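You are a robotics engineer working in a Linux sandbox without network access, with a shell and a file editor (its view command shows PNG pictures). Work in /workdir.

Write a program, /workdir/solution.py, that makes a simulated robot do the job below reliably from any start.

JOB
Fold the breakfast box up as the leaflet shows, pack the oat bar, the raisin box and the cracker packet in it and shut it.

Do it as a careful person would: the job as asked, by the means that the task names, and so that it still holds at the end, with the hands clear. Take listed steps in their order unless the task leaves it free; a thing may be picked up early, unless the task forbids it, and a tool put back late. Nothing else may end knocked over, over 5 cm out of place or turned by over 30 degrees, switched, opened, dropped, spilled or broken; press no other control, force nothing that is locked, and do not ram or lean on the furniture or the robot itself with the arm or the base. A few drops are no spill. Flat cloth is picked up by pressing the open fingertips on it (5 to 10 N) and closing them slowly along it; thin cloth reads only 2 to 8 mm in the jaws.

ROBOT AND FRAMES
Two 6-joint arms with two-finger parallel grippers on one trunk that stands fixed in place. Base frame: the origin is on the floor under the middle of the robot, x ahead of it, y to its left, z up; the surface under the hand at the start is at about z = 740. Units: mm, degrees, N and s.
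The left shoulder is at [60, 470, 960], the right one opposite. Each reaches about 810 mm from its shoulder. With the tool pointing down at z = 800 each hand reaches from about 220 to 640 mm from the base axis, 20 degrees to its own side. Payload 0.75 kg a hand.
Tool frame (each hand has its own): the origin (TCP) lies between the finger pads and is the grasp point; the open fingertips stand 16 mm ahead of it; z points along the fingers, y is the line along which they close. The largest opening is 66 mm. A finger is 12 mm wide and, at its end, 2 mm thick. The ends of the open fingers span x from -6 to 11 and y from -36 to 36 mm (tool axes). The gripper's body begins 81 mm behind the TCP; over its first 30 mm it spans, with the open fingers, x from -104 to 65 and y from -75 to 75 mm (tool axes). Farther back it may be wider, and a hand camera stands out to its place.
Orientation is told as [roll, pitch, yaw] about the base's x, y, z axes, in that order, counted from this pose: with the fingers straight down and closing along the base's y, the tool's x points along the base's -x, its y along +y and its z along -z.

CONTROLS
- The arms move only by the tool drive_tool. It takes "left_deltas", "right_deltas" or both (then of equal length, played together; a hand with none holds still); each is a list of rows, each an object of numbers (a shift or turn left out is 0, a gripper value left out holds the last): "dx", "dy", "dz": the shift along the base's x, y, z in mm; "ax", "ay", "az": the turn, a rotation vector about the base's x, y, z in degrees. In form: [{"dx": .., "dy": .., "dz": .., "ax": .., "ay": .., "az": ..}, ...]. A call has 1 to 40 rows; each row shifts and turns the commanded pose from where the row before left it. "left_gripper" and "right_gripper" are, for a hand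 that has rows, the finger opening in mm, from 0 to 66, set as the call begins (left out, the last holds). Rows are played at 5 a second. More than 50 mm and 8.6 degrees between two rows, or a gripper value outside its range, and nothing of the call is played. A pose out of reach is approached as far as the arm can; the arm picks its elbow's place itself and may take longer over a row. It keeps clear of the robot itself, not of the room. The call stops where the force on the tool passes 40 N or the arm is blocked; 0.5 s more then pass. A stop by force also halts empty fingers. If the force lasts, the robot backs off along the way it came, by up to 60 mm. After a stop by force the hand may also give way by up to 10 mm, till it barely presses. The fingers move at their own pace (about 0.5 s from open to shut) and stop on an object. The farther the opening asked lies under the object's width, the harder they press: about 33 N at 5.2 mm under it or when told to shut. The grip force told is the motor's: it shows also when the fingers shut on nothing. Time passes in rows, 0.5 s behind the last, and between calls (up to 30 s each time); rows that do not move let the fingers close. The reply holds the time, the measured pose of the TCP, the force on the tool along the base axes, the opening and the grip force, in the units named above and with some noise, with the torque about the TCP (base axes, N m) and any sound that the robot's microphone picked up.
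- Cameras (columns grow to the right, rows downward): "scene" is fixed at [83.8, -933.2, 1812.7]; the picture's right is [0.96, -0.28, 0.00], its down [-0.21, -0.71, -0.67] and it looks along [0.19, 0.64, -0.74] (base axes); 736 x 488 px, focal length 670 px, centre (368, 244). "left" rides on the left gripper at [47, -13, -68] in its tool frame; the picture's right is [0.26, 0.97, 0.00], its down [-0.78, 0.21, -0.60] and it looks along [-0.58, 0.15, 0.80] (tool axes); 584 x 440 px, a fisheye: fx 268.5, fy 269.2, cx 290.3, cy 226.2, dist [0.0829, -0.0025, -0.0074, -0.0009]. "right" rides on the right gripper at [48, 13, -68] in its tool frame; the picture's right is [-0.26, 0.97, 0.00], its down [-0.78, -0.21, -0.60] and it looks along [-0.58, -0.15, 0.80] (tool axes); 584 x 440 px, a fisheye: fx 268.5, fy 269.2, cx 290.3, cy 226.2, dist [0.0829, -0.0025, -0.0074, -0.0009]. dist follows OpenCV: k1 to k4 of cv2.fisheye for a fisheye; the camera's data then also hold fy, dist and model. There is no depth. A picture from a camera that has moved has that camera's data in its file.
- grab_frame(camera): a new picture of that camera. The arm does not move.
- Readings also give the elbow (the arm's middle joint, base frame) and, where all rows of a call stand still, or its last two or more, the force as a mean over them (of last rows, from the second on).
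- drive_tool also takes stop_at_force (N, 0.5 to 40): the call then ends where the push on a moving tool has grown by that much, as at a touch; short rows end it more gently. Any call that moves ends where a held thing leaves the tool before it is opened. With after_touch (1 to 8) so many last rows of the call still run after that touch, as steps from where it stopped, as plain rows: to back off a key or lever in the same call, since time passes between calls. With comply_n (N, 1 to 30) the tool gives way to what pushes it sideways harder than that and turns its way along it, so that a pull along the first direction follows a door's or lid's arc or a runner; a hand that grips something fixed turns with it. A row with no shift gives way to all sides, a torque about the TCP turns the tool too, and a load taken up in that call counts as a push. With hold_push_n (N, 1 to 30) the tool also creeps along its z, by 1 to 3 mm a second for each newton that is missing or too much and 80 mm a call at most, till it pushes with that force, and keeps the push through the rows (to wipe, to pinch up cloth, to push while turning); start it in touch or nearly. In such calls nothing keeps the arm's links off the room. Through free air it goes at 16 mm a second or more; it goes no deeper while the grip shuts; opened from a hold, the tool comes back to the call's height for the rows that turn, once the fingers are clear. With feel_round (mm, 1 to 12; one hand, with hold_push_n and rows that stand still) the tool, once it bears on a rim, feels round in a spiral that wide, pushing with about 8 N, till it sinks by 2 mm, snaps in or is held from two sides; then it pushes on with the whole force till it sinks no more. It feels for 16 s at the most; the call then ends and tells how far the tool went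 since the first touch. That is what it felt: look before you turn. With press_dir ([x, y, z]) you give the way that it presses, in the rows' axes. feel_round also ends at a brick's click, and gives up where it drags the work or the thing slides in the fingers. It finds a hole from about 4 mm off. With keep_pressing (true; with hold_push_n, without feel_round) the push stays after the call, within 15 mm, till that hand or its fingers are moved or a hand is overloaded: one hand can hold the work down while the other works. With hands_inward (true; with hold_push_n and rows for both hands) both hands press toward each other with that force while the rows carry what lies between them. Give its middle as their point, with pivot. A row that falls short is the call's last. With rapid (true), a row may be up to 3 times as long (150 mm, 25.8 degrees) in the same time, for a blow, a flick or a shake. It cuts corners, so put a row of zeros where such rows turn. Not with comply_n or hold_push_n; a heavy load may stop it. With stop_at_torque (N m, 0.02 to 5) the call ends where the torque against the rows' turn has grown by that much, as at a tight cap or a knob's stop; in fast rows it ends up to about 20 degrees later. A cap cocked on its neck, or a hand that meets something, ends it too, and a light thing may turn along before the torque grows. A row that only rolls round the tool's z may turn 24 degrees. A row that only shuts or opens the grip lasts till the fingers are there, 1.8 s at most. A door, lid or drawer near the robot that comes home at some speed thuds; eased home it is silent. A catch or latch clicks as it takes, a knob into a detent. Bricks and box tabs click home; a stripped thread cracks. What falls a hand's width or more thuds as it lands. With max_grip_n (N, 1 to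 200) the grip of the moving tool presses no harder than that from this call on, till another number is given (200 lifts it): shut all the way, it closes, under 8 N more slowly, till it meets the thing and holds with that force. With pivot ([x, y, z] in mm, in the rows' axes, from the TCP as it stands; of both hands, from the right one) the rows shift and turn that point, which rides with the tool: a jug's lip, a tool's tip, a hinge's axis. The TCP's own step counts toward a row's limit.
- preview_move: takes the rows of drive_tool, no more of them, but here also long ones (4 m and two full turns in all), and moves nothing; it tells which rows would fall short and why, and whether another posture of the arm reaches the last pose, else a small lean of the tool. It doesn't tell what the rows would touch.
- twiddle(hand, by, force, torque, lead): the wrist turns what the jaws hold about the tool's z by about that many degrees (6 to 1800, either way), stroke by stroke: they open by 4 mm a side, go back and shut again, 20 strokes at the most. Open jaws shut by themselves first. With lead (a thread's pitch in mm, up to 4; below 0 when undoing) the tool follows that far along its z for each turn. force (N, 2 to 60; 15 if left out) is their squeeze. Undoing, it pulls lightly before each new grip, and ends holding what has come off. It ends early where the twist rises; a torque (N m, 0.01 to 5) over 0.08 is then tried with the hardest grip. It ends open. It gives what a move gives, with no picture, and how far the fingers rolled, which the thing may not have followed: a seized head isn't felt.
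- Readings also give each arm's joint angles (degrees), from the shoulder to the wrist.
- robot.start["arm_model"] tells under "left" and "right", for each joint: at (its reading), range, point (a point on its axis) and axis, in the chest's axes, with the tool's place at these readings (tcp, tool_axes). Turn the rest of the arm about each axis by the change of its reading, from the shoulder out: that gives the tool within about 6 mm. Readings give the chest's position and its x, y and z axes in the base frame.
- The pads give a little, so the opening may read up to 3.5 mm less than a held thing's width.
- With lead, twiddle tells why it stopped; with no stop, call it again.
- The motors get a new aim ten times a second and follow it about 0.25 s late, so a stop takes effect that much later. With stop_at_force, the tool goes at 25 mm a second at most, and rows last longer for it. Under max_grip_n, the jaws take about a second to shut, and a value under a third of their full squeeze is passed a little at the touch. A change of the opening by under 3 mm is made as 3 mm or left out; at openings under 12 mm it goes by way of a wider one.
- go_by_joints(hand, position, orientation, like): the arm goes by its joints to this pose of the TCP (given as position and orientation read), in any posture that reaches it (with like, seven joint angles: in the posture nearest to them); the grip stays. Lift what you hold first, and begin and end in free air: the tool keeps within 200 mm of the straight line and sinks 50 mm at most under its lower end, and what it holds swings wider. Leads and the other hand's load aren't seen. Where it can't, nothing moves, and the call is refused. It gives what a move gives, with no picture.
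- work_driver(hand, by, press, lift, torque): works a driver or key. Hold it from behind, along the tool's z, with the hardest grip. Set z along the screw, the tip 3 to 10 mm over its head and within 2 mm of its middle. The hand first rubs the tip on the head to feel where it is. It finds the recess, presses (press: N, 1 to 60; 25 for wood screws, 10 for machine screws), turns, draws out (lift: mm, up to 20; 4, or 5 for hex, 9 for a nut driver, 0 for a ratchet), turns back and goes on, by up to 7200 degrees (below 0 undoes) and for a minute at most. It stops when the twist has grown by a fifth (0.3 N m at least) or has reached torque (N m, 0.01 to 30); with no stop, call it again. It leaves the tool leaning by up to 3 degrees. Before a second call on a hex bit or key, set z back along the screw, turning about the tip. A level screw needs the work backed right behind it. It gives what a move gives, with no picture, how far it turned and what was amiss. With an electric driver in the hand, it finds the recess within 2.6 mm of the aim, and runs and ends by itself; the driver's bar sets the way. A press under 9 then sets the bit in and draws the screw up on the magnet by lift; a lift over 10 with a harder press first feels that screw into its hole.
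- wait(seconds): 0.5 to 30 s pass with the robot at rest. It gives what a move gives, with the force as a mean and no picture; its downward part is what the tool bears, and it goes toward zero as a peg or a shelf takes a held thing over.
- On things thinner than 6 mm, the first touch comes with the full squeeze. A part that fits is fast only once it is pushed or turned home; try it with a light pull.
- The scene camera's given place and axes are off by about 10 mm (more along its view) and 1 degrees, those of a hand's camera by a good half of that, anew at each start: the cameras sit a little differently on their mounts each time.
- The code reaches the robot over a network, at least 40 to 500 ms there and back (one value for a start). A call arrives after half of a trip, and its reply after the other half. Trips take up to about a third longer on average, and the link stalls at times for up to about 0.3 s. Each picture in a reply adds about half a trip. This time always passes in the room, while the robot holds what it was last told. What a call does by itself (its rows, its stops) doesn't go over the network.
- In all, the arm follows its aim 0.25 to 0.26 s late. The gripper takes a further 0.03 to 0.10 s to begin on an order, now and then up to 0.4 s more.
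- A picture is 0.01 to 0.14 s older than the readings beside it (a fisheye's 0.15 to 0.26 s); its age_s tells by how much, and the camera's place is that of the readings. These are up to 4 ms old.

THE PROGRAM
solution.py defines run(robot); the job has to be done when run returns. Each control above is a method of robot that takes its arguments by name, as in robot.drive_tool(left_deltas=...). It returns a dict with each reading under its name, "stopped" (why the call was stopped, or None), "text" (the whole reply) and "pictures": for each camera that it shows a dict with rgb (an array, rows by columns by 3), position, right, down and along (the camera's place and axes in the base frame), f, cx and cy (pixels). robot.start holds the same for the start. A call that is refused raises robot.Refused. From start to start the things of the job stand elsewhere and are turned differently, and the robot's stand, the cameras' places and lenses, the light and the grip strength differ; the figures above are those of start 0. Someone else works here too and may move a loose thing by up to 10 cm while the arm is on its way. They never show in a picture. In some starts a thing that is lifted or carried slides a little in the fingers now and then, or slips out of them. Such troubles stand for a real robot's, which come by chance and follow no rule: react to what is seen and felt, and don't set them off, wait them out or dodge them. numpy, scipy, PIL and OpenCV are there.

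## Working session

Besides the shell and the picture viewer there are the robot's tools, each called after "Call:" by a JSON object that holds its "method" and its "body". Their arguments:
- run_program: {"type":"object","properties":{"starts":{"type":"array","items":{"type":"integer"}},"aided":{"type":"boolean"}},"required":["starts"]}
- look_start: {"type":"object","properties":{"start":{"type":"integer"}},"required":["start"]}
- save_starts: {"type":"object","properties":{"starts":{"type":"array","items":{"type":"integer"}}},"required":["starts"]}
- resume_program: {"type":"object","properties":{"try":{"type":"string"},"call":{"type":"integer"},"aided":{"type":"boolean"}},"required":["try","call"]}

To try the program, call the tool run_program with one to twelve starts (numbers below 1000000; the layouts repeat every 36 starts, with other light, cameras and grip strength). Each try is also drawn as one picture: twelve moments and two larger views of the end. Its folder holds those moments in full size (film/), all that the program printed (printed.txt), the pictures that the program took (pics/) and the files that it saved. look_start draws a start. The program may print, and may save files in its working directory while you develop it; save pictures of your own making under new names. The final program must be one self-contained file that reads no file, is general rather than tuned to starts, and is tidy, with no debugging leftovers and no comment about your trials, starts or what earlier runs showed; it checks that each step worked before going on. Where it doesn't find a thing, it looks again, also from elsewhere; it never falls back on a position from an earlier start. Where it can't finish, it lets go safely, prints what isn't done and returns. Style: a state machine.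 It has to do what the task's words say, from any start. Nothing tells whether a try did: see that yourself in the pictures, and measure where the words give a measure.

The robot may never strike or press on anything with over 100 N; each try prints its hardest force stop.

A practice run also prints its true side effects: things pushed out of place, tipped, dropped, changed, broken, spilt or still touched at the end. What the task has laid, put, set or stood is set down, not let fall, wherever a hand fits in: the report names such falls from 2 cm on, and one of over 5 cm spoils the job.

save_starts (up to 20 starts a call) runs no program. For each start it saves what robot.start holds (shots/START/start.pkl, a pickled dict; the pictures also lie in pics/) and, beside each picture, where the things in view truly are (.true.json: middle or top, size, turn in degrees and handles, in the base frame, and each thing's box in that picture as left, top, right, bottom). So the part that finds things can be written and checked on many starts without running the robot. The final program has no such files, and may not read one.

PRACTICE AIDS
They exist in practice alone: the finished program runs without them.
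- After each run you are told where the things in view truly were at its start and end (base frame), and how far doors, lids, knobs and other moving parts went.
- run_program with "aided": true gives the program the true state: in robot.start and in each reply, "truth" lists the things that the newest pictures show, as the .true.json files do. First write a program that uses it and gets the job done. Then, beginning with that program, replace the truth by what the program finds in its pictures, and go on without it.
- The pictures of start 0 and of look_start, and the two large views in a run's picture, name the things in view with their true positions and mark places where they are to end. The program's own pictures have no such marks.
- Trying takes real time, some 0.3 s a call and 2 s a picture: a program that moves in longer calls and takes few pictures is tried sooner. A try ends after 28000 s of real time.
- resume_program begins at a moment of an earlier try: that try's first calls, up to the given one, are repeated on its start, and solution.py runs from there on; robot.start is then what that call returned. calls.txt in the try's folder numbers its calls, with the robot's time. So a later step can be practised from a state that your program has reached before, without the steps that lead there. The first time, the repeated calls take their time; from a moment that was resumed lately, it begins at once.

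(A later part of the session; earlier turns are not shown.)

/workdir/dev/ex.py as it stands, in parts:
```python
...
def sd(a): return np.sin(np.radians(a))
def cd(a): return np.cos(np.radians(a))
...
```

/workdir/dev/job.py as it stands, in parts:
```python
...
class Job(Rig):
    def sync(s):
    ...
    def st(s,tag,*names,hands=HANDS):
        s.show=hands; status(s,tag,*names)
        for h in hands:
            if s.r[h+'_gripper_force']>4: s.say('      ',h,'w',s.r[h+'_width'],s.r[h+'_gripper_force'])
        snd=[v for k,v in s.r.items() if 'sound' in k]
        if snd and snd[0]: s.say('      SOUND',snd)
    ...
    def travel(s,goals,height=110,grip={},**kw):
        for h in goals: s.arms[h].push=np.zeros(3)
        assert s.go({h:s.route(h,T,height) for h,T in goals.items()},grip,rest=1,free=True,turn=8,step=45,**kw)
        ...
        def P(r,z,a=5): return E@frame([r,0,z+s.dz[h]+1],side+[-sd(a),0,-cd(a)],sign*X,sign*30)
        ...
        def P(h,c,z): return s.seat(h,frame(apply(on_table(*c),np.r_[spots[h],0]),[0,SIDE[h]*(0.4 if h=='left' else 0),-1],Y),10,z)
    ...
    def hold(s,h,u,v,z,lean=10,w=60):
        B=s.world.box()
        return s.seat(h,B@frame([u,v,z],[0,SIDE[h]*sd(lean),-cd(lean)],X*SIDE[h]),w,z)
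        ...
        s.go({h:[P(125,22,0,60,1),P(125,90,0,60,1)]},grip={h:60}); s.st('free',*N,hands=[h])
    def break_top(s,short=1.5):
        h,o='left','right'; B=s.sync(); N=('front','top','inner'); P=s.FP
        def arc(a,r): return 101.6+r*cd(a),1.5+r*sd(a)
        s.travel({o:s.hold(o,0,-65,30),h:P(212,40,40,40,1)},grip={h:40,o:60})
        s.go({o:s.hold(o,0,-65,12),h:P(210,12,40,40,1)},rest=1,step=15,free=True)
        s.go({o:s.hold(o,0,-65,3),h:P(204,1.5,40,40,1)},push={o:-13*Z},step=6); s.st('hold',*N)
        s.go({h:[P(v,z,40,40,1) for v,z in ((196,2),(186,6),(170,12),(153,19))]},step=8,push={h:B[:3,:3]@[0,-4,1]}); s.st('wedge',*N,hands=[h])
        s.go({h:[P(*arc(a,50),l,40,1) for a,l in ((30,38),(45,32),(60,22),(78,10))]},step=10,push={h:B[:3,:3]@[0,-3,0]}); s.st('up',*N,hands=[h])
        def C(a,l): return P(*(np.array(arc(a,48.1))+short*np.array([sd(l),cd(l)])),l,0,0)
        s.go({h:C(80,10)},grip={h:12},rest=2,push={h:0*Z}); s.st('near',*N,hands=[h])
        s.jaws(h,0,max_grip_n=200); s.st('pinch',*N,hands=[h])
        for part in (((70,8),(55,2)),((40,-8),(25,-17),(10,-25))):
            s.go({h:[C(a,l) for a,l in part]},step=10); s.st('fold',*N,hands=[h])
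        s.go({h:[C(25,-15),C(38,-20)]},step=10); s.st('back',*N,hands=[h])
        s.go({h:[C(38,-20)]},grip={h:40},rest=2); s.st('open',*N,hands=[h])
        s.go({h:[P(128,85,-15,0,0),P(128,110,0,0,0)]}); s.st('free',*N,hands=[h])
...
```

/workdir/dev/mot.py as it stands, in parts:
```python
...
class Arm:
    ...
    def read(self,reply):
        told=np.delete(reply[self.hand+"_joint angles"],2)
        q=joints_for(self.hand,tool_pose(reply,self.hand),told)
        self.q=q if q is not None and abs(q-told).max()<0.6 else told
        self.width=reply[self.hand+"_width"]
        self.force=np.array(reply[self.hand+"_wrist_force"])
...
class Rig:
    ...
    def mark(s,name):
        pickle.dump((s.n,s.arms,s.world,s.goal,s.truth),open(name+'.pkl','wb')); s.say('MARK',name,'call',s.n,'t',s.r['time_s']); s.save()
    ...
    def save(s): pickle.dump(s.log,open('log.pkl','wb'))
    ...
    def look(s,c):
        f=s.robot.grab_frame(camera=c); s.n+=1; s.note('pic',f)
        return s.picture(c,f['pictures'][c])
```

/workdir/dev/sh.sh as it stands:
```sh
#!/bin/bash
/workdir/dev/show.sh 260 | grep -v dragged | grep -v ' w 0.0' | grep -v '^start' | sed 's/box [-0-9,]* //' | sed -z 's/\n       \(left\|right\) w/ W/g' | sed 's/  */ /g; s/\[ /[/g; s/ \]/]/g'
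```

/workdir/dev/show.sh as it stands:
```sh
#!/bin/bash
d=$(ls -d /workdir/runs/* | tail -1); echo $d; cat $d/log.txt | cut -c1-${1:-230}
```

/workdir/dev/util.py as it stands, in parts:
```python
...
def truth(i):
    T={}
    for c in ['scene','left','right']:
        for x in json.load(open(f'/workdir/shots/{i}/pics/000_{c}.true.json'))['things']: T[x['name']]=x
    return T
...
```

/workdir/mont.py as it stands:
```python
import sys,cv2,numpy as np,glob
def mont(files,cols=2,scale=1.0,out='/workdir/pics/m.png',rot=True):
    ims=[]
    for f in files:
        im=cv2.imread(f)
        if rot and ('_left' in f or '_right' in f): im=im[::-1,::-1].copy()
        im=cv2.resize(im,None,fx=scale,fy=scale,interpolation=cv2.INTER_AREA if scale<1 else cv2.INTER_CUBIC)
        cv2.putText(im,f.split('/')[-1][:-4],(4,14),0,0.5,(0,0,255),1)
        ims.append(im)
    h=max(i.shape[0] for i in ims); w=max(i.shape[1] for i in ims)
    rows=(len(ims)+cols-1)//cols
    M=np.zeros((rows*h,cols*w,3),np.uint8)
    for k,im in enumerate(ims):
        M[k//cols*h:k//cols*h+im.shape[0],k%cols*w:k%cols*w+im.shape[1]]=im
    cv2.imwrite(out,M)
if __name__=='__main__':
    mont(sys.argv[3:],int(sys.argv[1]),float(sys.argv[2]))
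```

```bash
cd /workdir; cat >> dev/job.py <<'E'
    def top2(s,R=68):
        h,o='left','right'; B=s.sync(); N=('front','top','inner','fear+','side+'); P=s.FP; w=50
        def arc(a,r): return 101.6+r*cd(a),1.5+r*sd(a)
        s.travel({o:s.hold(o,0,-30,30,20),h:P(212,40,40,w,1)},grip={h:w,o:60})
        s.go({o:s.hold(o,0,-30,12,20),h:P(210,12,40,w,1)},rest=1,step=15,free=True)
        s.go({o:s.hold(o,0,-30,3,20),h:P(204,1.5,40,w,1)},push={o:-14*Z},step=6); s.st('hold',*N)
        s.go({h:[P(v,z,40,w,1) for v,z in ((196,2),(186,6),(172,13),(161,25))]},step=8,push={h:B[:3,:3]@[0,-4,1]}); s.st('wedge',*N,hands=[h])
        s.go({h:[P(*arc(a,r),40,w,1) for a,r in ((35,R-3),(50,R-2),(65,R-1),(80,R-1),(92,R-1))]},step=10,push={h:B[:3,:3]@[0,-6,0]}); s.st('up',*N,hands=[h])
        r=R-48
        for a,f in ((30,10),(55,10),(80,8)):
            s.go({h:[P(101.6-r*sd(a),49.6+r*cd(a),40-a/8,w,1)]},step=5,push={h:B[:3,:3]@[0,-f*cd(a),-f*sd(a)]}); s.st('top%d'%a,*N,hands=[h])
        s.go({h:[P(100,68,35,w,1),P(135,64,35,w,1),P(185,52,30,w,1)]},step=15,push={h:0*Z}); s.st('free',*N,hands=[h])
    def inner2(s):
        h,o='left','right'; B=s.world.box(); N=('front','top','inner','fear+','side+'); P=s.FP; w=39
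        s.go({h:[P(v,z,a,w,-1) for v,z,a in ((150,72,30),(125,76,30),(95,75,30),(75,66,25))]},grip={h:w},step=12,push={h:B[:3,:3]@[0,-3,-2]}); s.st('in',*N,hands=[h])
        s.go({h:[P(v,z,a,w,-1) for v,z,a in ((66,48,15),)]},step=6,push={h:B[:3,:3]@[0,-1,-6]}); s.st('flat',*N,hands=[h])
        s.go({h:[P(v,z,a,w,-1) for v,z,a in ((65,30,5),)]},step=6,push={h:B[:3,:3]@[0,0,-6]}); s.st('down',*N,hands=[h])
        s.go({h:P(104,19,0,25,1)},grip={h:25},rest=1,step=4,push={h:-5*Z}); s.st('w25',*N,hands=[h])
        s.go({h:P(103,15,0,9,1)},grip={h:0},rest=3,step=4,max_grip_n=200); s.st('pinch',*N,hands=[h]); s.mark('pinched')
        s.go({h:[P(103,11,0,9,1)]},push={h:-14*Z},rest=2); s.st('push',*N,hands=[h])
        s.go({h:[P(108,15,0,30,1)]},grip={h:30},push={h:0*Z},rest=2); s.st('open',*N,hands=[h])
        s.go({h:[P(125,22,0,60,1),P(125,90,0,60,1)]},grip={h:60}); s.st('free',*N,hands=[h])
E
cat > solution.py <<'E'
import sys; sys.path.insert(0,'/workdir/dev')
from job import *
def run(robot):
    s=g=Job(robot,'/workdir/runs/037_start10/nipped.pkl'); g.dz={'left':1.3,'right':1.3}
    try:
        g.go({'left':g.goal['left']})
        g.top2(); g.look('left'); g.mark('topped')
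        g.inner2(); g.look('left'); g.mark('front')
    except (Unreachable,AssertionError) as e: g.say('FAIL',repr(e))
    g.save()
E
```

```text
(no output)
```

Call:
{"method": "resume_program", "body": {"try": "runs/037_start10", "call": 157, "aided": true}}

```text
start 10: the program ran to its end; ended at 327 s after 20 calls; force stops 0; side effects: early box is still touched; early box inner is still touched; picture: runs/038_start10/film.png
truly, at the start (base frame, mm): breakfast box middle [335.0, -22.0, 741.0], turned 175.0 degrees; oat bar middle [253.0, 392.0, 750.0], turned -6.0 degrees; breakfast box inside top [335.0, -24.0, 743.0], turned 175.0 degrees; raisin box middle [420.0, 389.0, 749.0], turned 81.0 degrees; cracker packet middle [583.0, 158.0, 750.0], turned 11.0 degrees; breakfast box right side middle [215.0, -12.0, 741.0], turned to 0.0 degrees (shut 90.0, open 0.0); breakfast box back wall middle [324.0, -148.0, 741.0], turned to -0.0 degrees (shut 90.0, open 0.0); breakfast box front wall middle [346.0, 103.0, 741.0], turned to -0.0 degrees (shut 90.0, open 0.0); breakfast box right back ear middle [204.0, -136.0, 741.0], turned to 0.0 degrees (shut 90.0, open 0.0); breakfast box right front ear middle [226.0, 115.0, 741.0], turned to -0.0 degrees (shut 90.0, open 0.0); breakfast box wall top middle [348.0, 130.0, 741.0], turned to -0.0 degrees (shut 90.0, open 0.0); breakfast box left side middle [455.0, -33.0, 741.0], turned to 0.0 degrees (shut 90.0, open 0.0); breakfast box inner wall middle [351.0, 157.0, 741.0], turned to 0.0 degrees (shut 90.0, open 0.0); breakfast box left back ear middle [444.0, -158.0, 741.0], turned to 0.0 degrees (shut 90.0, open 0.0); breakfast box left front ear middle [466.0, 94.0, 741.0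], turned to -0.0 degrees (shut 90.0, open 0.0); breakfast box lid middle [313.0, -268.0, 741.0], turned to 0.0 degrees (shut 90.0, open 0.0)
truly, at the end (base frame, mm): breakfast box middle [377.0, -51.0, 741.0], turned 179.0 degrees; oat bar middle [253.0, 392.0, 750.0], turned -6.0 degrees; breakfast box inside top [377.0, -52.0, 743.0], turned 179.0 degrees; raisin box middle [420.0, 389.0, 749.0], turned 81.0 degrees; cracker packet middle [583.0, 158.0, 750.0], turned 11.0 degrees; breakfast box inner wall middle [380.0, 74.0, 816.0], turned to 12.3 degrees (shut 90.0, open 0.0); breakfast box wall top middle [380.0, 70.0, 790.0], turned to 2.2 degrees (shut 90.0, open 0.0); breakfast box front wall middle [380.0, 60.0, 764.0], turned to 68.6 degrees (shut 90.0, open 0.0); breakfast box back wall middle [373.0, -176.0, 741.0], turned to 0.1 degrees (shut 90.0, open 0.0); breakfast box right back ear middle [303.0, -148.0, 767.0], turned to 88.5 degrees (shut 90.0, open 0.0); breakfast box left back ear middle [445.0, -151.0, 767.0], turned to 88.6 degrees (shut 90.0, open 0.0); breakfast box left front ear middle [448.0, 47.0, 767.0], turned to 87.4 degrees (shut 90.0, open 0.0); breakfast box right side middle [279.0, -48.0, 766.0], turned to 86.0 degrees (shut 90.0, open 0.0); breakfast box right front ear middle [310.0, 51.0, 767.0], turned to 86.8 degrees (shut 90.0, open 0.0); breakfast box left side middle [474.0, -53.0, 766.0], turned to 87.6 degrees (shut 90.0, open 0.0); breakfast box lid middle [370.0, -297.0, 742.0], turned to -0.1 degrees (shut 90.0, open 0.0)
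truly, parts that move: breakfast box right side turns from 90 (shut) to 0 (open) degrees: 0 at the start, 0 to 91.3 on the way, 86 at the end; breakfast box back wall turns from 90 (shut) to 0 (open) degrees: -0 at the start, -0 to 0.1 on the way, 0.1 at the end; breakfast box front wall turns from 90 (shut) to 0 (open) degrees: -0 at the start, -0.2 to 91.6 on the way, 68.6 at the end; breakfast box right back ear turns from 90 (shut) to 0 (open) degrees: 0 at the start, -37.9 to 169.1 on the way, 88.5 at the end; breakfast box right front ear turns from 90 (shut) to 0 (open) degrees: -0 at the start, -37.9 to 163.8 on the way, 86.8 at the end; breakfast box wall top turns from 90 (shut) to 0 (open) degrees: -0 at the start, -0.6 to 13 on the way, 2.2 at the end; breakfast box left side turns from 90 (shut) to 0 (open) degrees: 0 at the start, 0 to 91.1 on the way, 87.6 at the end; breakfast box inner wall turns from 90 (shut) to 0 (open) degrees: 0 at the start, -0.2 to 29.3 on the way, 12.3 at the end
```

```bash
cd /workdir; dev/sh.sh
```

```text
/workdir/runs/038_start10
hold 161 front 0.0 top 0.2 inner 8.9 fear+ 87.1 side+ 88.6 l tip [-0.2 185.4 19.1] err [-0.2 0.6 0.3] F [-5 3 4] r tip [-1.5 -32. 5.3] err [-1.4 -1.9 -0.7] F [-3 -4 21]
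wedge 162 front 15.0 top 8.1 inner 19.8 fear+ 87.1 side+ 88.6 l tip [3.8 145.5 41.7] err [3.7 3.7 -0.7] F [0 4 -8]
up 163 front 86.5 top 5.6 inner 15.9 fear+ 89.3 side+ 88.4 l tip [2.2 79.3 88.8] err [2.3 -0.7 2.9] F [-5 9 3]
top30 164 front 90.6 top 6.9 inner 15.5 fear+ 90.1 side+ 88.4 l tip [3.7 75.3 81.] err [3.7 3.9 -2.1] F [-8 11 3]
top55 165 front 91.0 top 5.2 inner 11.8 fear+ 99.9 side+ 88.1 l tip [8.6 77.9 70.5] err [8.7 13.4 -5.4] F [-9 16 11]
top80 166 front 91.6 top 8.4 inner 11.8 fear+ 116.7 side+ 87.8 l tip [9.2 75.7 69.1] err [9.3 15.3 2.3] F [-11 20 22]
free 167 front 49.3 top 1.4 inner 11.6 fear+ 87.2 side+ 87.8 l tip [0.2 162. 67.1] err [0.2 -1.4 1.3] F [8 -5 -4]
MARK topped call 168 t 313.3
in 169 front 79.8 top 1.4 inner 11.5 fear+ 88.6 side+ 87.7 l tip [1.4 92.3 63.7] err [1.4 -0.2 4.5] F [-7 8 8]
flat 170 front 73.7 top 0.7 inner 11.2 fear+ 88.0 side+ 87.7 l tip [-1.1 91.1 37.2] err [-0.9 6.1 -7.] F [-7 10 3]
down 171 front 72.4 top 0.7 inner 11.2 fear+ 87.9 side+ 87.7 l tip [0.3 92.2 22.5] err [0.5 7.6 -7.1] F [-8 10 2]
w25 172 front 76.0 top 0.7 inner 11.2 fear+ 88.2 side+ 87.7 l tip [1.4 98. 14.9] err [1.6 6.4 -5.4] F [-6 9 2]
pinch 173 front 89.1 top -0.6 inner 9.2 fear+ 89.5 side+ 87.6 l tip [1.6 100.1 15.1] err [1.7 1.5 -1.2] F [8 -8 0] W 2.1 20.8
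MARK pinched call 173 t 322.6
push 174 front 88.8 top -0.6 inner 9.0 fear+ 89.5 side+ 87.6 l tip [2.1 100.5 15.5] err [2.1 2. 3.2] F [-4 7 21] W 2.1 20.8
open 175 front 75.2 top 1.6 inner 11.5 fear+ 88.1 side+ 87.6 l tip [1.5 95.8 15.5] err [1.6 2.6 -0.9] F [-8 10 2]
free 176 front 68.6 top 2.2 inner 12.3 fear+ 87.4 side+ 87.6 l tip [0.3 95.4 89.4] err [0.4 0.3 -1.9] F [1 0 -6]
MARK front call 177 t 326.9
```

```bash
cd /workdir; python3 - <<'E'
t=open('dev/job.py').read()
t=t.replace("def break_top(s,short=1.5)","def break_top(s,short=-1)")
t=t.replace("s.go({h:[C(a,l) for a,l in part]},step=10); s.st('fold'","s.go({h:[C(a,l) for a,l in part]},step=10,push={h:B[:3,:3]@[0,2,-5]}); s.st('fold'")
t=t.replace("s.go({h:[C(25,-15),C(38,-20)]},step=10); s.st('back'","s.go({h:[C(25,-15),C(38,-15)]},step=10,push={h:0*Z}); s.st('back'").replace("s.go({h:[C(38,-20)]},grip={h:40}","s.go({h:[C(38,-15)]},grip={h:39}")
t=t.replace("s.go({h:[P(v,z,a,w,-1) for v,z,a in ((150,72,30),(125,76,30),(95,75,30),(75,66,25))]}","s.go({h:[P(v,z,a,w,-1) for v,z,a in ((160,105,15),(160,62,30))]},rest=1,free=True)\n        s.go({h:[P(v,z,a,w,-1) for v,z,a in ((140,66,30),(120,72,30),(95,73,30),(74,64,25))]}")
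open('dev/job.py','w').write(t)
t=open('solution.py').read()
t=t.replace("g.top2()","g.break_top()")
open('solution.py','w').write(t)
E
```

```text
(no output)
```

Call:
{"method": "resume_program", "body": {"try": "runs/037_start10", "call": 157, "aided": true}}

```text
start 10: the program ran to its end; ended at 335 s after 24 calls; force stops 1, the hardest at 42 N; side effects: early box back is still touched; early box left back ear is still touched; picture: runs/039_start10/film.png
truly, at the start (base frame, mm): breakfast box middle [335.0, -22.0, 741.0], turned 175.0 degrees; oat bar middle [253.0, 392.0, 750.0], turned -6.0 degrees; breakfast box inside top [335.0, -24.0, 743.0], turned 175.0 degrees; raisin box middle [420.0, 389.0, 749.0], turned 81.0 degrees; cracker packet middle [583.0, 158.0, 750.0], turned 11.0 degrees; breakfast box right side middle [215.0, -12.0, 741.0], turned to 0.0 degrees (shut 90.0, open 0.0); breakfast box back wall middle [324.0, -148.0, 741.0], turned to -0.0 degrees (shut 90.0, open 0.0); breakfast box front wall middle [346.0, 103.0, 741.0], turned to -0.0 degrees (shut 90.0, open 0.0); breakfast box right back ear middle [204.0, -136.0, 741.0], turned to 0.0 degrees (shut 90.0, open 0.0); breakfast box right front ear middle [226.0, 115.0, 741.0], turned to -0.0 degrees (shut 90.0, open 0.0); breakfast box wall top middle [348.0, 130.0, 741.0], turned to -0.0 degrees (shut 90.0, open 0.0); breakfast box left side middle [455.0, -33.0, 741.0], turned to 0.0 degrees (shut 90.0, open 0.0); breakfast box inner wall middle [351.0, 157.0, 741.0], turned to 0.0 degrees (shut 90.0, open 0.0); breakfast box left back ear middle [444.0, -158.0, 741.0], turned to 0.0 degrees (shut 90.0, open 0.0); breakfast box left front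 ear middle [466.0, 94.0, 741.0], turned to -0.0 degrees (shut 90.0, open 0.0); breakfast box lid middle [313.0, -268.0, 741.0], turned to 0.0 degrees (shut 90.0, open 0.0)
truly, at the end (base frame, mm): breakfast box middle [377.0, 8.0, 741.0], turned 178.0 degrees; oat bar middle [253.0, 392.0, 750.0], turned -6.0 degrees; breakfast box inside top [377.0, 6.0, 743.0], turned 178.0 degrees; raisin box middle [420.0, 389.0, 749.0], turned 81.0 degrees; cracker packet middle [583.0, 158.0, 750.0], turned 11.0 degrees; breakfast box back wall middle [372.0, -118.0, 741.0], turned to 0.0 degrees (shut 90.0, open 0.0); breakfast box left back ear middle [445.0, -105.0, 766.0], turned to 64.5 degrees (shut 90.0, open 0.0); breakfast box right back ear middle [301.0, -97.0, 766.0], turned to 69.3 degrees (shut 90.0, open 0.0); breakfast box inner wall middle [382.0, 121.0, 803.0], turned to 26.7 degrees (shut 90.0, open 0.0); breakfast box wall top middle [383.0, 138.0, 782.0], turned to 54.5 degrees (shut 90.0, open 0.0); breakfast box lid middle [367.0, -238.0, 741.0], turned to -0.0 degrees (shut 90.0, open 0.0); breakfast box front wall middle [382.0, 124.0, 760.0], turned to 51.3 degrees (shut 90.0, open 0.0); breakfast box left front ear middle [449.0, 104.0, 766.0], turned to 87.2 degrees (shut 90.0, open 0.0); breakfast box right front ear middle [313.0, 110.0, 766.0], turned to 86.3 degrees (shut 90.0, open 0.0); breakfast box left side middle [474.0, 4.0, 766.0], turned to 89.6 degrees (shut 90.0, open 0.0); breakfast box right side middle [280.0, 12.0, 766.0], turned to 88.1 degrees (shut 90.0, open 0.0)
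truly, parts that move: breakfast box right side turns from 90 (shut) to 0 (open) degrees: 0 at the start, 0 to 90.3 on the way, 88.1 at the end; breakfast box back wall turns from 90 (shut) to 0 (open) degrees: -0 at the start, -0 to 0.2 on the way, 0 at the end; breakfast box front wall turns from 90 (shut) to 0 (open) degrees: -0 at the start, -0 to 90.7 on the way, 51.3 at the end; breakfast box right back ear turns from 90 (shut) to 0 (open) degrees: 0 at the start, 0 to 88.6 on the way, 69.3 at the end; breakfast box right front ear turns from 90 (shut) to 0 (open) degrees: -0 at the start, -0 to 93.5 on the way, 86.3 at the end; breakfast box wall top turns from 90 (shut) to 0 (open) degrees: -0 at the start, -0 to 98.7 on the way, 54.5 at the end; breakfast box left side turns from 90 (shut) to 0 (open) degrees: 0 at the start, 0 to 90.2 on the way, 89.6 at the end; breakfast box inner wall turns from 90 (shut) to 0 (open) degrees: 0 at the start, 0 to 55.6 on the way, 26.7 at the end
```

```bash
cd /workdir; dev/sh.sh
```

```text
/workdir/runs/039_start10
hold 161 front 0.0 top 0.2 inner 8.9 l tip [0.6 189.8 15.5] err [0.6 1.1 -0.1] F [-5 4 5] r tip [-0.9 -67.8 4.6] err [-0.9 -2.7 -0.6] F [-3 -4 20]
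wedge 162 front 14.4 top 8.5 inner 20.1 l tip [3.6 142.3 32.] err [3.5 4.7 -1.1] F [-7 9 1]
up 163 front 72.2 top 3.1 inner 11.7 l tip [5.5 96.6 57.4] err [5.6 4.5 2.2] F [-7 11 3]
near 164 front 69.4 top 2.3 inner 11.5 l tip [5.1 113.1 51.4] err [5. 3.4 2.2] F [8 -7 -2]
pinch 165 front 73.2 top 0.5 inner 8.9 l tip [4.8 114.3 51.6] err [4.7 4.6 2.5] F [1 1 1] W 2.4 21.0
fold 166 front 48.7 top 17.1 inner 20.9 l tip [3.1 134. 41.6] err [3.2 4.8 0.4] F [-4 6 5] W 3.1 21.0
fold 167 front 7.2 top 83.2 inner 21.6 l tip [3.4 148.1 12.3] err [3.4 -1. 2.1] F [-3 6 5] W 3.3 20.8
back 168 front 33.3 top 58.4 inner 14.5 l tip [2.5 140.6 32.2] err [2.4 0.9 0.8] F [1 -1 0] W 2.5 20.8
open 169 front 29.1 top 42.0 inner 11.4 l tip [1. 139.3 33.] err [1.1 -0.4 1.5] F [4 -5 -4]
free 170 front 29.0 top 41.9 inner 11.5 l tip [0.9 126.2 112.9] err [0.9 -1.8 1.7] F [8 -11 -1]
MARK topped call 171 t 317.9
in 173 front 77.5 top 65.3 inner 15.7 fear+ 88.5 side+ 88.2 l tip [1.2 94.1 57.5] err [1.2 2.5 0.4] F [-7 7 3]
flat 174 front 90.5 top 61.9 inner 15.9 fear+ 90.3 side+ 88.2 l tip [1.6 82.1 55.5] err [1.5 -2.5 11.2] F [-7 8 17]
down 175 front 90.6 top 69.2 inner 18.9 fear+ 93.2 side+ 88.1 l tip [2.1 80.7 52.4] err [1.9 -3.3 22.8] F [-13 14 28]
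STOP stopped in row 2 (left hand): the force on the tool passed its limit at 42 N (the readings are from after the stop); the commanded pose is now the measured one
w25 176 front 90.6 top 70.6 inner 21.0 fear+ 94.0 side+ 88.0 l tip [2.5 84.8 51.3] err [0. 0. 0.] F [-1 2 2] W 27.4 5.1
pinch 177 front 90.7 top 98.6 inner 17.1 fear+ 90.8 side+ 90.1 l tip [6.4 84.5 49.4] err [5.8 -13.2 33.2] F [-11 13 30]
MARK pinched call 177 t 330.2
push 178 front 90.4 top 98.7 inner 55.6 fear+ 89.9 side+ 90.2 l tip [3. 78.5 32.9] err [2.3 -19.2 20.7] F [3 -8 22]
open 179 front 87.9 top 94.4 inner 43.9 fear+ 89.5 side+ 90.2 l tip [-1.3 88.6 20.7] err [-1.4 -4.3 4.4] F [-6 6 2]
free 180 front 51.3 top 54.5 inner 26.7 fear+ 87.3 side+ 89.6 l tip [1.3 92.2 94.7] err [1.1 -2.6 3.4] F [0 -1 -5]
MARK front call 181 t 334.4
```

```bash
cd /workdir; python3 - <<'E'
t=open('dev/job.py').read()
t=t.replace("((160,105,15),(160,62,30))","((160,105,15),(160,60,38))").replace("((140,66,30),(120,72,30),(95,73,30),(74,64,25))","((140,64,38),(118,68,38),(95,67,38),(75,61,38))")
t=t.replace("((66,48,15),)","((66,47,22),)").replace("((65,30,5),)","((66,30,9),)")
open('dev/job.py','w').write(t)
E
cat > solution.py <<'E'
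import sys; sys.path.insert(0,'/workdir/dev')
from job import *
def run(robot):
    s=g=Job(robot,'/workdir/runs/039_start10/topped.pkl'); g.dz={'left':1.3,'right':1.3}
    try:
        g.go({'left':g.goal['left']})
        g.inner2(); g.look('left'); g.mark('front')
    except (Unreachable,AssertionError) as e: g.say('FAIL',repr(e))
    g.save()
E
```

```text
(no output)
```

Call:
{"method": "resume_program", "body": {"try": "runs/039_start10", "call": 171, "aided": true}}

```text
start 10: the program ran to its end; ended at 335 s after 11 calls; force stops 0; side effects: none; picture: runs/040_start10/film.png
truly, at the start (base frame, mm): breakfast box middle [335.0, -22.0, 741.0], turned 175.0 degrees; oat bar middle [253.0, 392.0, 750.0], turned -6.0 degrees; breakfast box inside top [335.0, -24.0, 743.0], turned 175.0 degrees; raisin box middle [420.0, 389.0, 749.0], turned 81.0 degrees; cracker packet middle [583.0, 158.0, 750.0], turned 11.0 degrees; breakfast box right side middle [215.0, -12.0, 741.0], turned to 0.0 degrees (shut 90.0, open 0.0); breakfast box back wall middle [324.0, -148.0, 741.0], turned to -0.0 degrees (shut 90.0, open 0.0); breakfast box front wall middle [346.0, 103.0, 741.0], turned to -0.0 degrees (shut 90.0, open 0.0); breakfast box right back ear middle [204.0, -136.0, 741.0], turned to 0.0 degrees (shut 90.0, open 0.0); breakfast box right front ear middle [226.0, 115.0, 741.0], turned to -0.0 degrees (shut 90.0, open 0.0); breakfast box wall top middle [348.0, 130.0, 741.0], turned to -0.0 degrees (shut 90.0, open 0.0); breakfast box left side middle [455.0, -33.0, 741.0], turned to 0.0 degrees (shut 90.0, open 0.0); breakfast box inner wall middle [351.0, 157.0, 741.0], turned to 0.0 degrees (shut 90.0, open 0.0);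 breakfast box left back ear middle [444.0, -158.0, 741.0], turned to 0.0 degrees (shut 90.0, open 0.0); breakfast box left front ear middle [466.0, 94.0, 741.0], turned to -0.0 degrees (shut 90.0, open 0.0); breakfast box lid middle [313.0, -268.0, 741.0], turned to 0.0 degrees (shut 90.0, open 0.0)
truly, at the end (base frame, mm): breakfast box middle [375.0, -46.0, 741.0], turned 179.0 degrees; oat bar middle [253.0, 392.0, 750.0], turned -6.0 degrees; breakfast box inside top [375.0, -47.0, 743.0], turned 179.0 degrees; raisin box middle [420.0, 389.0, 749.0], turned 81.0 degrees; cracker packet middle [583.0, 158.0, 750.0], turned 11.0 degrees; breakfast box inner wall middle [377.0, 67.0, 801.0], turned to 31.4 degrees (shut 90.0, open 0.0); breakfast box back wall middle [373.0, -171.0, 741.0], turned to -0.0 degrees (shut 90.0, open 0.0); breakfast box right back ear middle [303.0, -143.0, 766.0], turned to 88.4 degrees (shut 90.0, open 0.0); breakfast box left back ear middle [443.0, -146.0, 766.0], turned to 88.5 degrees (shut 90.0, open 0.0); breakfast box wall top middle [377.0, 85.0, 782.0], turned to 55.9 degrees (shut 90.0, open 0.0); breakfast box front wall middle [377.0, 71.0, 760.0], turned to 50.8 degrees (shut 90.0, open 0.0); breakfast box left front ear middle [445.0, 53.0, 766.0], turned to 87.3 degrees (shut 90.0, open 0.0); breakfast box right front ear middle [309.0, 56.0, 766.0], turned to 86.4 degrees (shut 90.0, open 0.0); breakfast box right side middle [278.0, -44.0, 766.0], turned to 88.1 degrees (shut 90.0, open 0.0); breakfast box left side middle [472.0, -48.0, 766.0], turned to 88.7 degrees (shut 90.0, open 0.0); breakfast box lid middle [370.0, -292.0, 741.0], turned to 0.0 degrees (shut 90.0, open 0.0)
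truly, parts that move: breakfast box right side turns from 90 (shut) to 0 (open) degrees: 0 at the start, 0 to 90.4 on the way, 88.1 at the end; breakfast box back wall turns from 90 (shut) to 0 (open) degrees: -0 at the start, -0 to 0.2 on the way, -0 at the end; breakfast box front wall turns from 90 (shut) to 0 (open) degrees: -0 at the start, -0 to 90.6 on the way, 50.8 at the end; breakfast box right back ear turns from 90 (shut) to 0 (open) degrees: 0 at the start, 0 to 88.6 on the way, 88.4 at the end; breakfast box right front ear turns from 90 (shut) to 0 (open) degrees: -0 at the start, -0 to 94.3 on the way, 86.4 at the end; breakfast box wall top turns from 90 (shut) to 0 (open) degrees: -0 at the start, -0 to 97.8 on the way, 55.9 at the end; breakfast box left side turns from 90 (shut) to 0 (open) degrees: 0 at the start, 0 to 90.2 on the way, 88.7 at the end; breakfast box inner wall turns from 90 (shut) to 0 (open) degrees: 0 at the start, 0 to 59.5 on the way, 31.4 at the end
```

```bash
cd /workdir; dev/sh.sh
```

```text
/workdir/runs/040_start10
in 174 front 82.8 top 64.8 inner 15.2 fear+ 89.0 side+ 88.2 l tip [1.2 91.9 50.3] err [1.1 1.5 0.] F [-5 6 5]
flat 175 front 90.0 top 81.7 inner 21.0 fear+ 91.5 side+ 88.6 l tip [1.2 86.5 39.] err [1.2 2.5 -2.] F [-5 7 4]
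down 176 front 90.6 top 97.6 inner 27.2 fear+ 91.6 side+ 90.2 l tip [1.6 86.6 29.2] err [1.6 1.4 1.] F [-5 6 7]
STOP stopped in row 3 (left hand): the held thing left the tool; the commanded pose is now the measured one
w25 177 front 90.5 top 97.0 inner 45.4 fear+ 90.9 side+ 90.2 l tip [1.1 88.4 26.4] err [0. 0. 0.] F [6 -9 2]
pinch 178 front 89.8 top 97.8 inner 59.3 fear+ 89.6 side+ 90.2 l tip [1.7 92.7 25.7] err [1.6 -5.4 9.5] F [6 -9 12] W 18.4 19.5
MARK pinched call 178 t 330.7
push 179 front 89.7 top 97.8 inner 59.5 fear+ 89.6 side+ 90.2 l tip [2.1 92.9 25.8] err [1.8 -5.2 13.6] F [2 -1 28] W 18.4 19.4
open 180 front 88.3 top 95.3 inner 51.7 fear+ 89.5 side+ 90.2 l tip [-2.2 89.9 19.4] err [-2.2 -2.9 3.1] F [-6 5 2]
free 181 front 50.8 top 55.9 inner 31.4 fear+ 87.3 side+ 88.7 l tip [0.5 94.1 93.3] err [0.4 -0.8 2.] F [2 -2 -4]
MARK front call 182 t 334.9
```

```bash
cd /workdir; python3 - <<'E'
t=open('dev/job.py').read()
a=t.index("        s.go({h:P(104,19,0,25,1)},grip={h:25},rest=1,step=4,push={h:-5*Z})"); b=t.index("        s.go({h:[P(108,15,0,30,1)]},grip={h:30}",a)
t=t[:a]+"""        for k in range(2):
            if s.go({h:P(103,9,0,29,1)},grip={h:29},rest=1,step=5,push={h:-4*Z}): break
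        s.st('w29',*N,hands=[h]); s.mark('low')
        for k in range(2):
            if s.go({h:P(103,9,0,9,1)},grip={h:0},rest=3,step=4,max_grip_n=200,push={h:0*Z}): break
        s.st('pinch',*N,hands=[h]); s.say(s.r['text'][:300]); s.mark('pinched')
        s.go({h:[P(103,9,0,9,1)]},rest=4); s.st('wait',*N,hands=[h])
"""+t[b:]
t=t.replace("s.go({h:[P(108,15,0,30,1)]},grip={h:30},push={h:0*Z},rest=2); s.st('open',*N,hands=[h])\n        s.go({h:[P(125,22,0,60,1),P(125,90,0,60,1)]},grip={h:60}); s.st('free',*N,hands=[h])","s.go({h:[P(113,10,0,30,1)]},grip={h:30},push={h:0*Z},rest=2); s.st('open',*N,hands=[h]); s.say(s.r['text'][:300])\n        s.go({h:[P(128,22,0,60,1),P(128,90,0,60,1)]},grip={h:60}); s.st('free',*N,hands=[h])")
open('dev/job.py','w').write(t)
E
```

```text
(no output)
```

Call:
{"method": "resume_program", "body": {"try": "runs/039_start10", "call": 171, "aided": true}}

```text
start 10: the program ran to its end; ended at 337 s after 12 calls; force stops 0; side effects: none; picture: runs/041_start10/film.png
truly, at the start (base frame, mm): breakfast box middle [335.0, -22.0, 741.0], turned 175.0 degrees; oat bar middle [253.0, 392.0, 750.0], turned -6.0 degrees; breakfast box inside top [335.0, -24.0, 743.0], turned 175.0 degrees; raisin box middle [420.0, 389.0, 749.0], turned 81.0 degrees; cracker packet middle [583.0, 158.0, 750.0], turned 11.0 degrees; breakfast box right side middle [215.0, -12.0, 741.0], turned to 0.0 degrees (shut 90.0, open 0.0); breakfast box back wall middle [324.0, -148.0, 741.0], turned to -0.0 degrees (shut 90.0, open 0.0); breakfast box front wall middle [346.0, 103.0, 741.0], turned to -0.0 degrees (shut 90.0, open 0.0); breakfast box right back ear middle [204.0, -136.0, 741.0], turned to 0.0 degrees (shut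 90.0, open 0.0); breakfast box right front ear middle [226.0, 115.0, 741.0], turned to -0.0 degrees (shut 90.0, open 0.0); breakfast box wall top middle [348.0, 130.0, 741.0], turned to -0.0 degrees (shut 90.0, open 0.0); breakfast box left side middle [455.0, -33.0, 741.0], turned to 0.0 degrees (shut 90.0, open 0.0); breakfast box inner wall middle [351.0, 157.0, 741.0], turned to 0.0 degrees (shut 90.0, open 0.0); breakfast box left back ear middle [444.0, -158.0, 741.0], turned to 0.0 degrees (shut 90.0, open 0.0); breakfast box left front ear middle [466.0, 94.0, 741.0], turned to -0.0 degrees (shut 90.0, open 0.0); breakfast box lid middle [313.0, -268.0, 741.0], turned to 0.0 degrees (shut 90.0, open 0.0)
truly, at the end (base frame, mm): breakfast box middle [375.0, -43.0, 742.0], turned 179.0 degrees; oat bar middle [253.0, 392.0, 750.0], turned -6.0 degrees; breakfast box inside top [375.0, -44.0, 743.0], turned 179.0 degrees; raisin box middle [420.0, 389.0, 749.0], turned 81.0 degrees; cracker packet middle [583.0, 158.0, 750.0], turned 11.0 degrees; breakfast box back wall middle [372.0, -168.0, 742.0], turned to -0.0 degrees (shut 90.0, open 0.0); breakfast box inner wall middle [378.0, 70.0, 801.0], turned to 33.6 degrees (shut 90.0, open 0.0); breakfast box left back ear middle [443.0, -144.0, 766.0], turned to 87.0 degrees (shut 90.0, open 0.0); breakfast box right back ear middle [302.0, -141.0, 766.0], turned to 85.8 degrees (shut 90.0, open 0.0); breakfast box wall top middle [378.0, 89.0, 782.0], turned to 55.1 degrees (shut 90.0, open 0.0); breakfast box front wall middle [378.0, 74.0, 760.0], turned to 50.4 degrees (shut 90.0, open 0.0); breakfast box left front ear middle [445.0, 55.0, 766.0], turned to 87.3 degrees (shut 90.0, open 0.0); breakfast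 box right front ear middle [309.0, 59.0, 766.0], turned to 86.3 degrees (shut 90.0, open 0.0); breakfast box left side middle [472.0, -45.0, 766.0], turned to 88.7 degrees (shut 90.0, open 0.0); breakfast box right side middle [278.0, -40.0, 766.0], turned to 88.1 degrees (shut 90.0, open 0.0); breakfast box lid middle [369.0, -289.0, 741.0], turned to 0.0 degrees (shut 90.0, open 0.0)
truly, parts that move: breakfast box right side turns from 90 (shut) to 0 (open) degrees: 0 at the start, 0 to 90.4 on the way, 88.1 at the end; breakfast box back wall turns from 90 (shut) to 0 (open) degrees: -0 at the start, -0 to 0.2 on the way, -0 at the end; breakfast box front wall turns from 90 (shut) to 0 (open) degrees: -0 at the start, -0 to 90.6 on the way, 50.4 at the end; breakfast box right back ear turns from 90 (shut) to 0 (open) degrees: 0 at the start, 0 to 88.5 on the way, 85.8 at the end; breakfast box right front ear turns from 90 (shut) to 0 (open) degrees: -0 at the start, -0 to 94.4 on the way, 86.3 at the end; breakfast box wall top turns from 90 (shut) to 0 (open) degrees: -0 at the start, -0 to 97.6 on the way, 55.1 at the end; breakfast box left side turns from 90 (shut) to 0 (open) degrees: 0 at the start, 0 to 90.2 on the way, 88.7 at the end; breakfast box inner wall turns from 90 (shut) to 0 (open) degrees: 0 at the start, 0 to 64 on the way, 33.6 at the end
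```

```bash
cd /workdir; dev/sh.sh
```

```text
/workdir/runs/041_start10
in 174 front 82.8 top 64.8 inner 15.2 fear+ 89.0 side+ 88.2 l tip [1.2 91.9 50.3] err [1.1 1.5 0.] F [-6 7 5]
flat 175 front 90.0 top 81.5 inner 21.0 fear+ 91.6 side+ 88.6 l tip [1.4 86.5 39.3] err [1.5 2.5 -1.7] F [-5 6 5]
down 176 front 90.6 top 97.5 inner 27.5 fear+ 91.6 side+ 90.2 l tip [1.6 86.6 28.7] err [1.6 1.4 0.5] F [-5 6 7]
STOP stopped in row 3 (left hand): the held thing left the tool; the commanded pose is now the measured one
w29 178 front 90.2 top 97.6 inner 53.1 fear+ 89.7 side+ 90.2 l tip [1.1 87.4 13.6] err [1. -1. 3.3] F [-7 8 5]
MARK low call 178 t 330.0
pinch 179 front 88.7 top 96.1 inner 63.1 fear+ 89.5 side+ 90.2 l tip [0.7 93.5 13.8] err [0.5 -4.9 3.6] F [9 -13 -4] W 22.5 18.0
time_s: 332.0
left_position: [387.0, 57.1, 767.0]
left_orientation: [3.3, 1.2, 0.0]
left_wrist_force: [8.5, -12.9, -4.4]
left_mean force: [9.1, -13.62, -5.12]
left_ft_torque: [-0.09, -0.04, 0.11]
left_width: 22.5
left_gripper_force: 18.0
left_joint angles: [52.0, 51.1, 0.0, 65.8, -1.1, 66.5, 52.5]
l
MARK pinched call 179 t 332.0
wait 180 front 88.7 top 95.5 inner 64.0 fear+ 89.5 side+ 90.2 l tip [0.9 94.2 14.] err [0.7 -4.1 3.8] F [9 -10 -5] W 22.3 17.3
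open 181 front 88.4 top 94.0 inner 57.2 fear+ 89.5 side+ 90.2 l tip [1.5 95.1 15.] err [1.3 -2.7 3.7] F [3 -4 -4]
time_s: 335.1
left_position: [387.8, 58.7, 768.2]
left_orientation: [3.3, 1.3, -0.1]
left_wrist_force: [3.0, -4.3, -4.4]
left_mean force: [3.83, -5.68, -3.46]
left_ft_torque: [-0.13, -0.08, 0.05]
left_width: 28.9
left_gripper_force: 3.1
left_joint angles: [51.8, 50.9, 0.0, 65.9, -1.1, 66.6, 52.1]
le
free 182 front 50.4 top 55.1 inner 33.6 fear+ 87.3 side+ 88.7 l tip [1.9 97.7 92.8] err [1.8 -0.3 1.5] F [1 -1 -5]
MARK front call 183 t 336.5
```

```bash
cd /workdir; cat > solution.py <<'E'
import sys; sys.path.insert(0,'/workdir/dev')
from job import *
def run(robot):
    s=g=Job(robot,'/workdir/runs/041_start10/pinched.pkl'); g.dz={'left':1.3,'right':1.3}
    h,o='left','right'; B=s.world.box(); N=('front','top','inner','fear+','side+'); P=s.FP
    try:
        g.look('left')
        for k in ('inner wall','wall top','front wall','left front ear'): g.say(g.truth['breakfast box '+k])
        g.say(g.truth['breakfast box'])
        s.go({h:[P(105,12,0,9,1)]},rest=2,push={h:B[:3,:3]@[0,6,0]}); s.st('out',*N,hands=[h])
        s.go({h:[P(105,16,0,9,1)]},rest=2,push={h:B[:3,:3]@[0,6,5]}); s.st('up',*N,hands=[h])
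        s.go({h:[P(105,16,10,9,1)]},rest=2,push={h:B[:3,:3]@[0,3,2]}); s.st('lean',*N,hands=[h])
        s.go({h:[P(105,16,20,9,1)]},rest=2,push={h:B[:3,:3]@[0,3,2]}); s.st('lean',*N,hands=[h])
        g.look('left')
        s.go({h:[P(103,12,0,9,1)]},rest=2,push={h:B[:3,:3]@[0,0,0]}); s.st('back',*N,hands=[h])
        s.go({h:[P(103,12,-10,9,1)]},rest=2,push={h:B[:3,:3]@[0,0,0]}); s.st('back',*N,hands=[h])
        g.look('left')
    except (Unreachable,AssertionError) as e: g.say('FAIL',repr(e))
    g.save()
E
```

```text
(no output)
```

Call:
{"method": "resume_program", "body": {"try": "runs/041_start10", "call": 179, "aided": true}}

```text
start 10: the program ran to its end; ended at 344 s after 9 calls; force stops 0; side effects: early box front is still touched; early box inner is still touched; picture: runs/042_start10/film.png
truly, at the start (base frame, mm): breakfast box middle [335.0, -22.0, 741.0], turned 175.0 degrees; oat bar middle [253.0, 392.0, 750.0], turned -6.0 degrees; breakfast box inside top [335.0, -24.0, 743.0], turned 175.0 degrees; raisin box middle [420.0, 389.0, 749.0], turned 81.0 degrees; cracker packet middle [583.0, 158.0, 750.0], turned 11.0 degrees; breakfast box right side middle [215.0, -12.0, 741.0], turned to 0.0 degrees (shut 90.0, open 0.0); breakfast box back wall middle [324.0, -148.0, 741.0], turned to -0.0 degrees (shut 90.0, open 0.0); breakfast box front wall middle [346.0, 103.0, 741.0], turned to -0.0 degrees (shut 90.0, open 0.0); breakfast box right back ear middle [204.0, -136.0, 741.0], turned to 0.0 degrees (shut 90.0, open 0.0); breakfast box right front ear middle [226.0, 115.0, 741.0], turned to -0.0 degrees (shut 90.0, open 0.0); breakfast box wall top middle [348.0, 130.0, 741.0], turned to -0.0 degrees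 (shut 90.0, open 0.0); breakfast box left side middle [455.0, -33.0, 741.0], turned to 0.0 degrees (shut 90.0, open 0.0); breakfast box inner wall middle [351.0, 157.0, 741.0], turned to 0.0 degrees (shut 90.0, open 0.0); breakfast box left back ear middle [444.0, -158.0, 741.0], turned to 0.0 degrees (shut 90.0, open 0.0); breakfast box left front ear middle [466.0, 94.0, 741.0], turned to -0.0 degrees (shut 90.0, open 0.0); breakfast box lid middle [313.0, -268.0, 741.0], turned to 0.0 degrees (shut 90.0, open 0.0)
truly, at the end (base frame, mm): breakfast box middle [378.0, -48.0, 742.0], turned 179.0 degrees; oat bar middle [253.0, 392.0, 750.0], turned -6.0 degrees; breakfast box inside top [378.0, -49.0, 744.0], turned 179.0 degrees; raisin box middle [420.0, 389.0, 749.0], turned 81.0 degrees; cracker packet middle [583.0, 158.0, 750.0], turned 11.0 degrees; breakfast box inner wall middle [380.0, 44.0, 770.0], turned to 102.4 degrees (shut 90.0, open 0.0); breakfast box front wall middle [381.0, 53.0, 767.0], turned to 90.6 degrees (shut 90.0, open 0.0); breakfast box wall top middle [380.0, 50.0, 792.0], turned to 70.0 degrees (shut 90.0, open 0.0); breakfast box back wall middle [375.0, -173.0, 741.0], turned to 0.5 degrees (shut 90.0, open 0.0); breakfast box right back ear middle [306.0, -149.0, 766.0], turned to 80.9 degrees (shut 90.0, open 0.0); breakfast box left back ear middle [446.0, -151.0, 765.0], turned to 83.5 degrees (shut 90.0, open 0.0); breakfast box right side middle [282.0, -46.0, 766.0], turned to 89.5 degrees (shut 90.0, open 0.0); breakfast box left side middle [475.0, -50.0, 766.0], turned to 90.0 degrees (shut 90.0, open 0.0); breakfast box lid middle [373.0, -294.0, 742.0], turned to -0.0 degrees (shut 90.0, open 0.0); breakfast box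 right lid wing middle [262.0, -295.0, 742.0], turned to 0.1 degrees (shut 90.0, open 0.0); breakfast box left lid wing middle [483.0, -300.0, 742.0], turned to 0.1 degrees (shut 90.0, open 0.0)
truly, parts that move: breakfast box right side turns from 90 (shut) to 0 (open) degrees: 0 at the start, 0 to 90.4 on the way, 89.5 at the end; breakfast box back wall turns from 90 (shut) to 0 (open) degrees: -0 at the start, -0.6 to 2.1 on the way, 0.5 at the end; breakfast box front wall turns from 90 (shut) to 0 (open) degrees: -0 at the start, -0 to 90.6 on the way, 90.6 at the end; breakfast box right back ear turns from 90 (shut) to 0 (open) degrees: 0 at the start, 0 to 88.5 on the way, 80.9 at the end; breakfast box right front ear turns from 90 (shut) to 0 (open) degrees: -0 at the start, -0 to 94.4 on the way, 89.6 at the end; breakfast box wall top turns from 90 (shut) to 0 (open) degrees: -0 at the start, -0 to 97.6 on the way, 70 at the end; breakfast box left side turns from 90 (shut) to 0 (open) degrees: 0 at the start, 0 to 90.2 on the way, 90 at the end; breakfast box inner wall turns from 90 (shut) to 0 (open) degrees: 0 at the start, 0 to 102.4 on the way, 102.4 at the end
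```

```bash
cd /workdir; cut -c1-420 runs/042_start10/log.txt; python3 mont.py 2 1.3 $(ls runs/042_start10/pics/*left.png | head -2)
```

```text
{'name': 'breakfast box inner wall', 'centre': [376.0, 41.0, 767.0], 'handles': [[376.0, 35.0, 753.0]], 'moves': 'turns', 'axis': [1.0, -0.02, 0.0], 'pivot': [377.0, 50.0, 789.0], 'now': 63.2, 'shut_open': [90.0, 0.0], 'n': 180}
{'name': 'breakfast box wall top', 'centre': [377.0, 53.0, 790.0], 'moves': 'turns', 'axis': [1.0, -0.02, 0.0], 'pivot': [377.0, 56.0, 790.0], 'now': 96.0, 'shut_open': [90.0, 0.0], 'n': 180}
{'name': 'breakfast box front wall', 'centre': [377.0, 56.0, 766.0], 'moves': 'turns', 'axis': [1.0, -0.02, 0.0], 'pivot': [377.0, 56.0, 742.0], 'now': 88.7, 'shut_open': [90.0, 0.0], 'n': 180}
{'name': 'breakfast box left front ear', 'centre': [444.0, 51.0, 766.0], 'handles': [[421.0, 52.0, 756.0]], 'moves': 'turns', 'axis': [0.0, 0.0, 1.0], 'pivot': [473.0, 50.0, 767.0], 'now': 89.5, 'shut_open': [90.0, 0.0], 'n': 180}
{'name': 'breakfast box', 'centre': [375.0, -46.0, 742.0], 'size': [193.0, 203.0, 3.0], 'yaw': 179.0, 'tilt': 0, 'foot_top_z': [740.0, 743.0], 'n': 180}
out 181 box 376,-38,-2 tilt1 front 88.7 top 95.1 inner 64.5 fear+ 89.5 side+ 90.2 l tip [  3.4 102.3  15.6] err [3.3 1.8 2.3] F [  7 -10  -4]
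       left w 22.2 17.8
up 182 box 376,-36,-2 tilt2 front 88.6 top 88.1 inner 74.7 fear+ 89.5 side+ 90.2 l tip [  2.5 104.2  20.9] err [2.4 3.6 3.6] F [ 5 -7 -6]
       left w 19.9 17.8
lean 183 box 377,-40,-2 tilt1 front 88.9 top 74.7 inner 95.8 fear+ 89.6 side+ 90.1 l tip [  3.2 103.4  18.3] err [3.2 2.8 0.2] F [ 10 -11  -6]
       left w 14.5 21.0
lean 184 box 375,-40,-1 front 88.9 top 69.8 inner 99.7 fear+ 89.6 side+ 90.1 l tip [  0.6 103.2  16.7] err [ 0.6  2.3 -2.1] F [ 8 -8 -9]
       left w 16.6 19.7
back 186 box 377,-47,-1 front 89.1 top 72.9 inner 99.2 fear+ 89.6 side+ 90.1 l tip [ 3.  97.9 18.5] err [ 2.9 -0.4  5.2] F [-6  9  2]
       left w 13.0 20.5
back 187 box 378,-48,-1 front 90.6 top 70.2 inner 102.2 fear+ 91.5 side+ 90.0 l tip [ 5.2 97.1 20.9] err [ 5.1 -1.1  8.5] F [-7 11  4]
       left w 14.2 21.0
```

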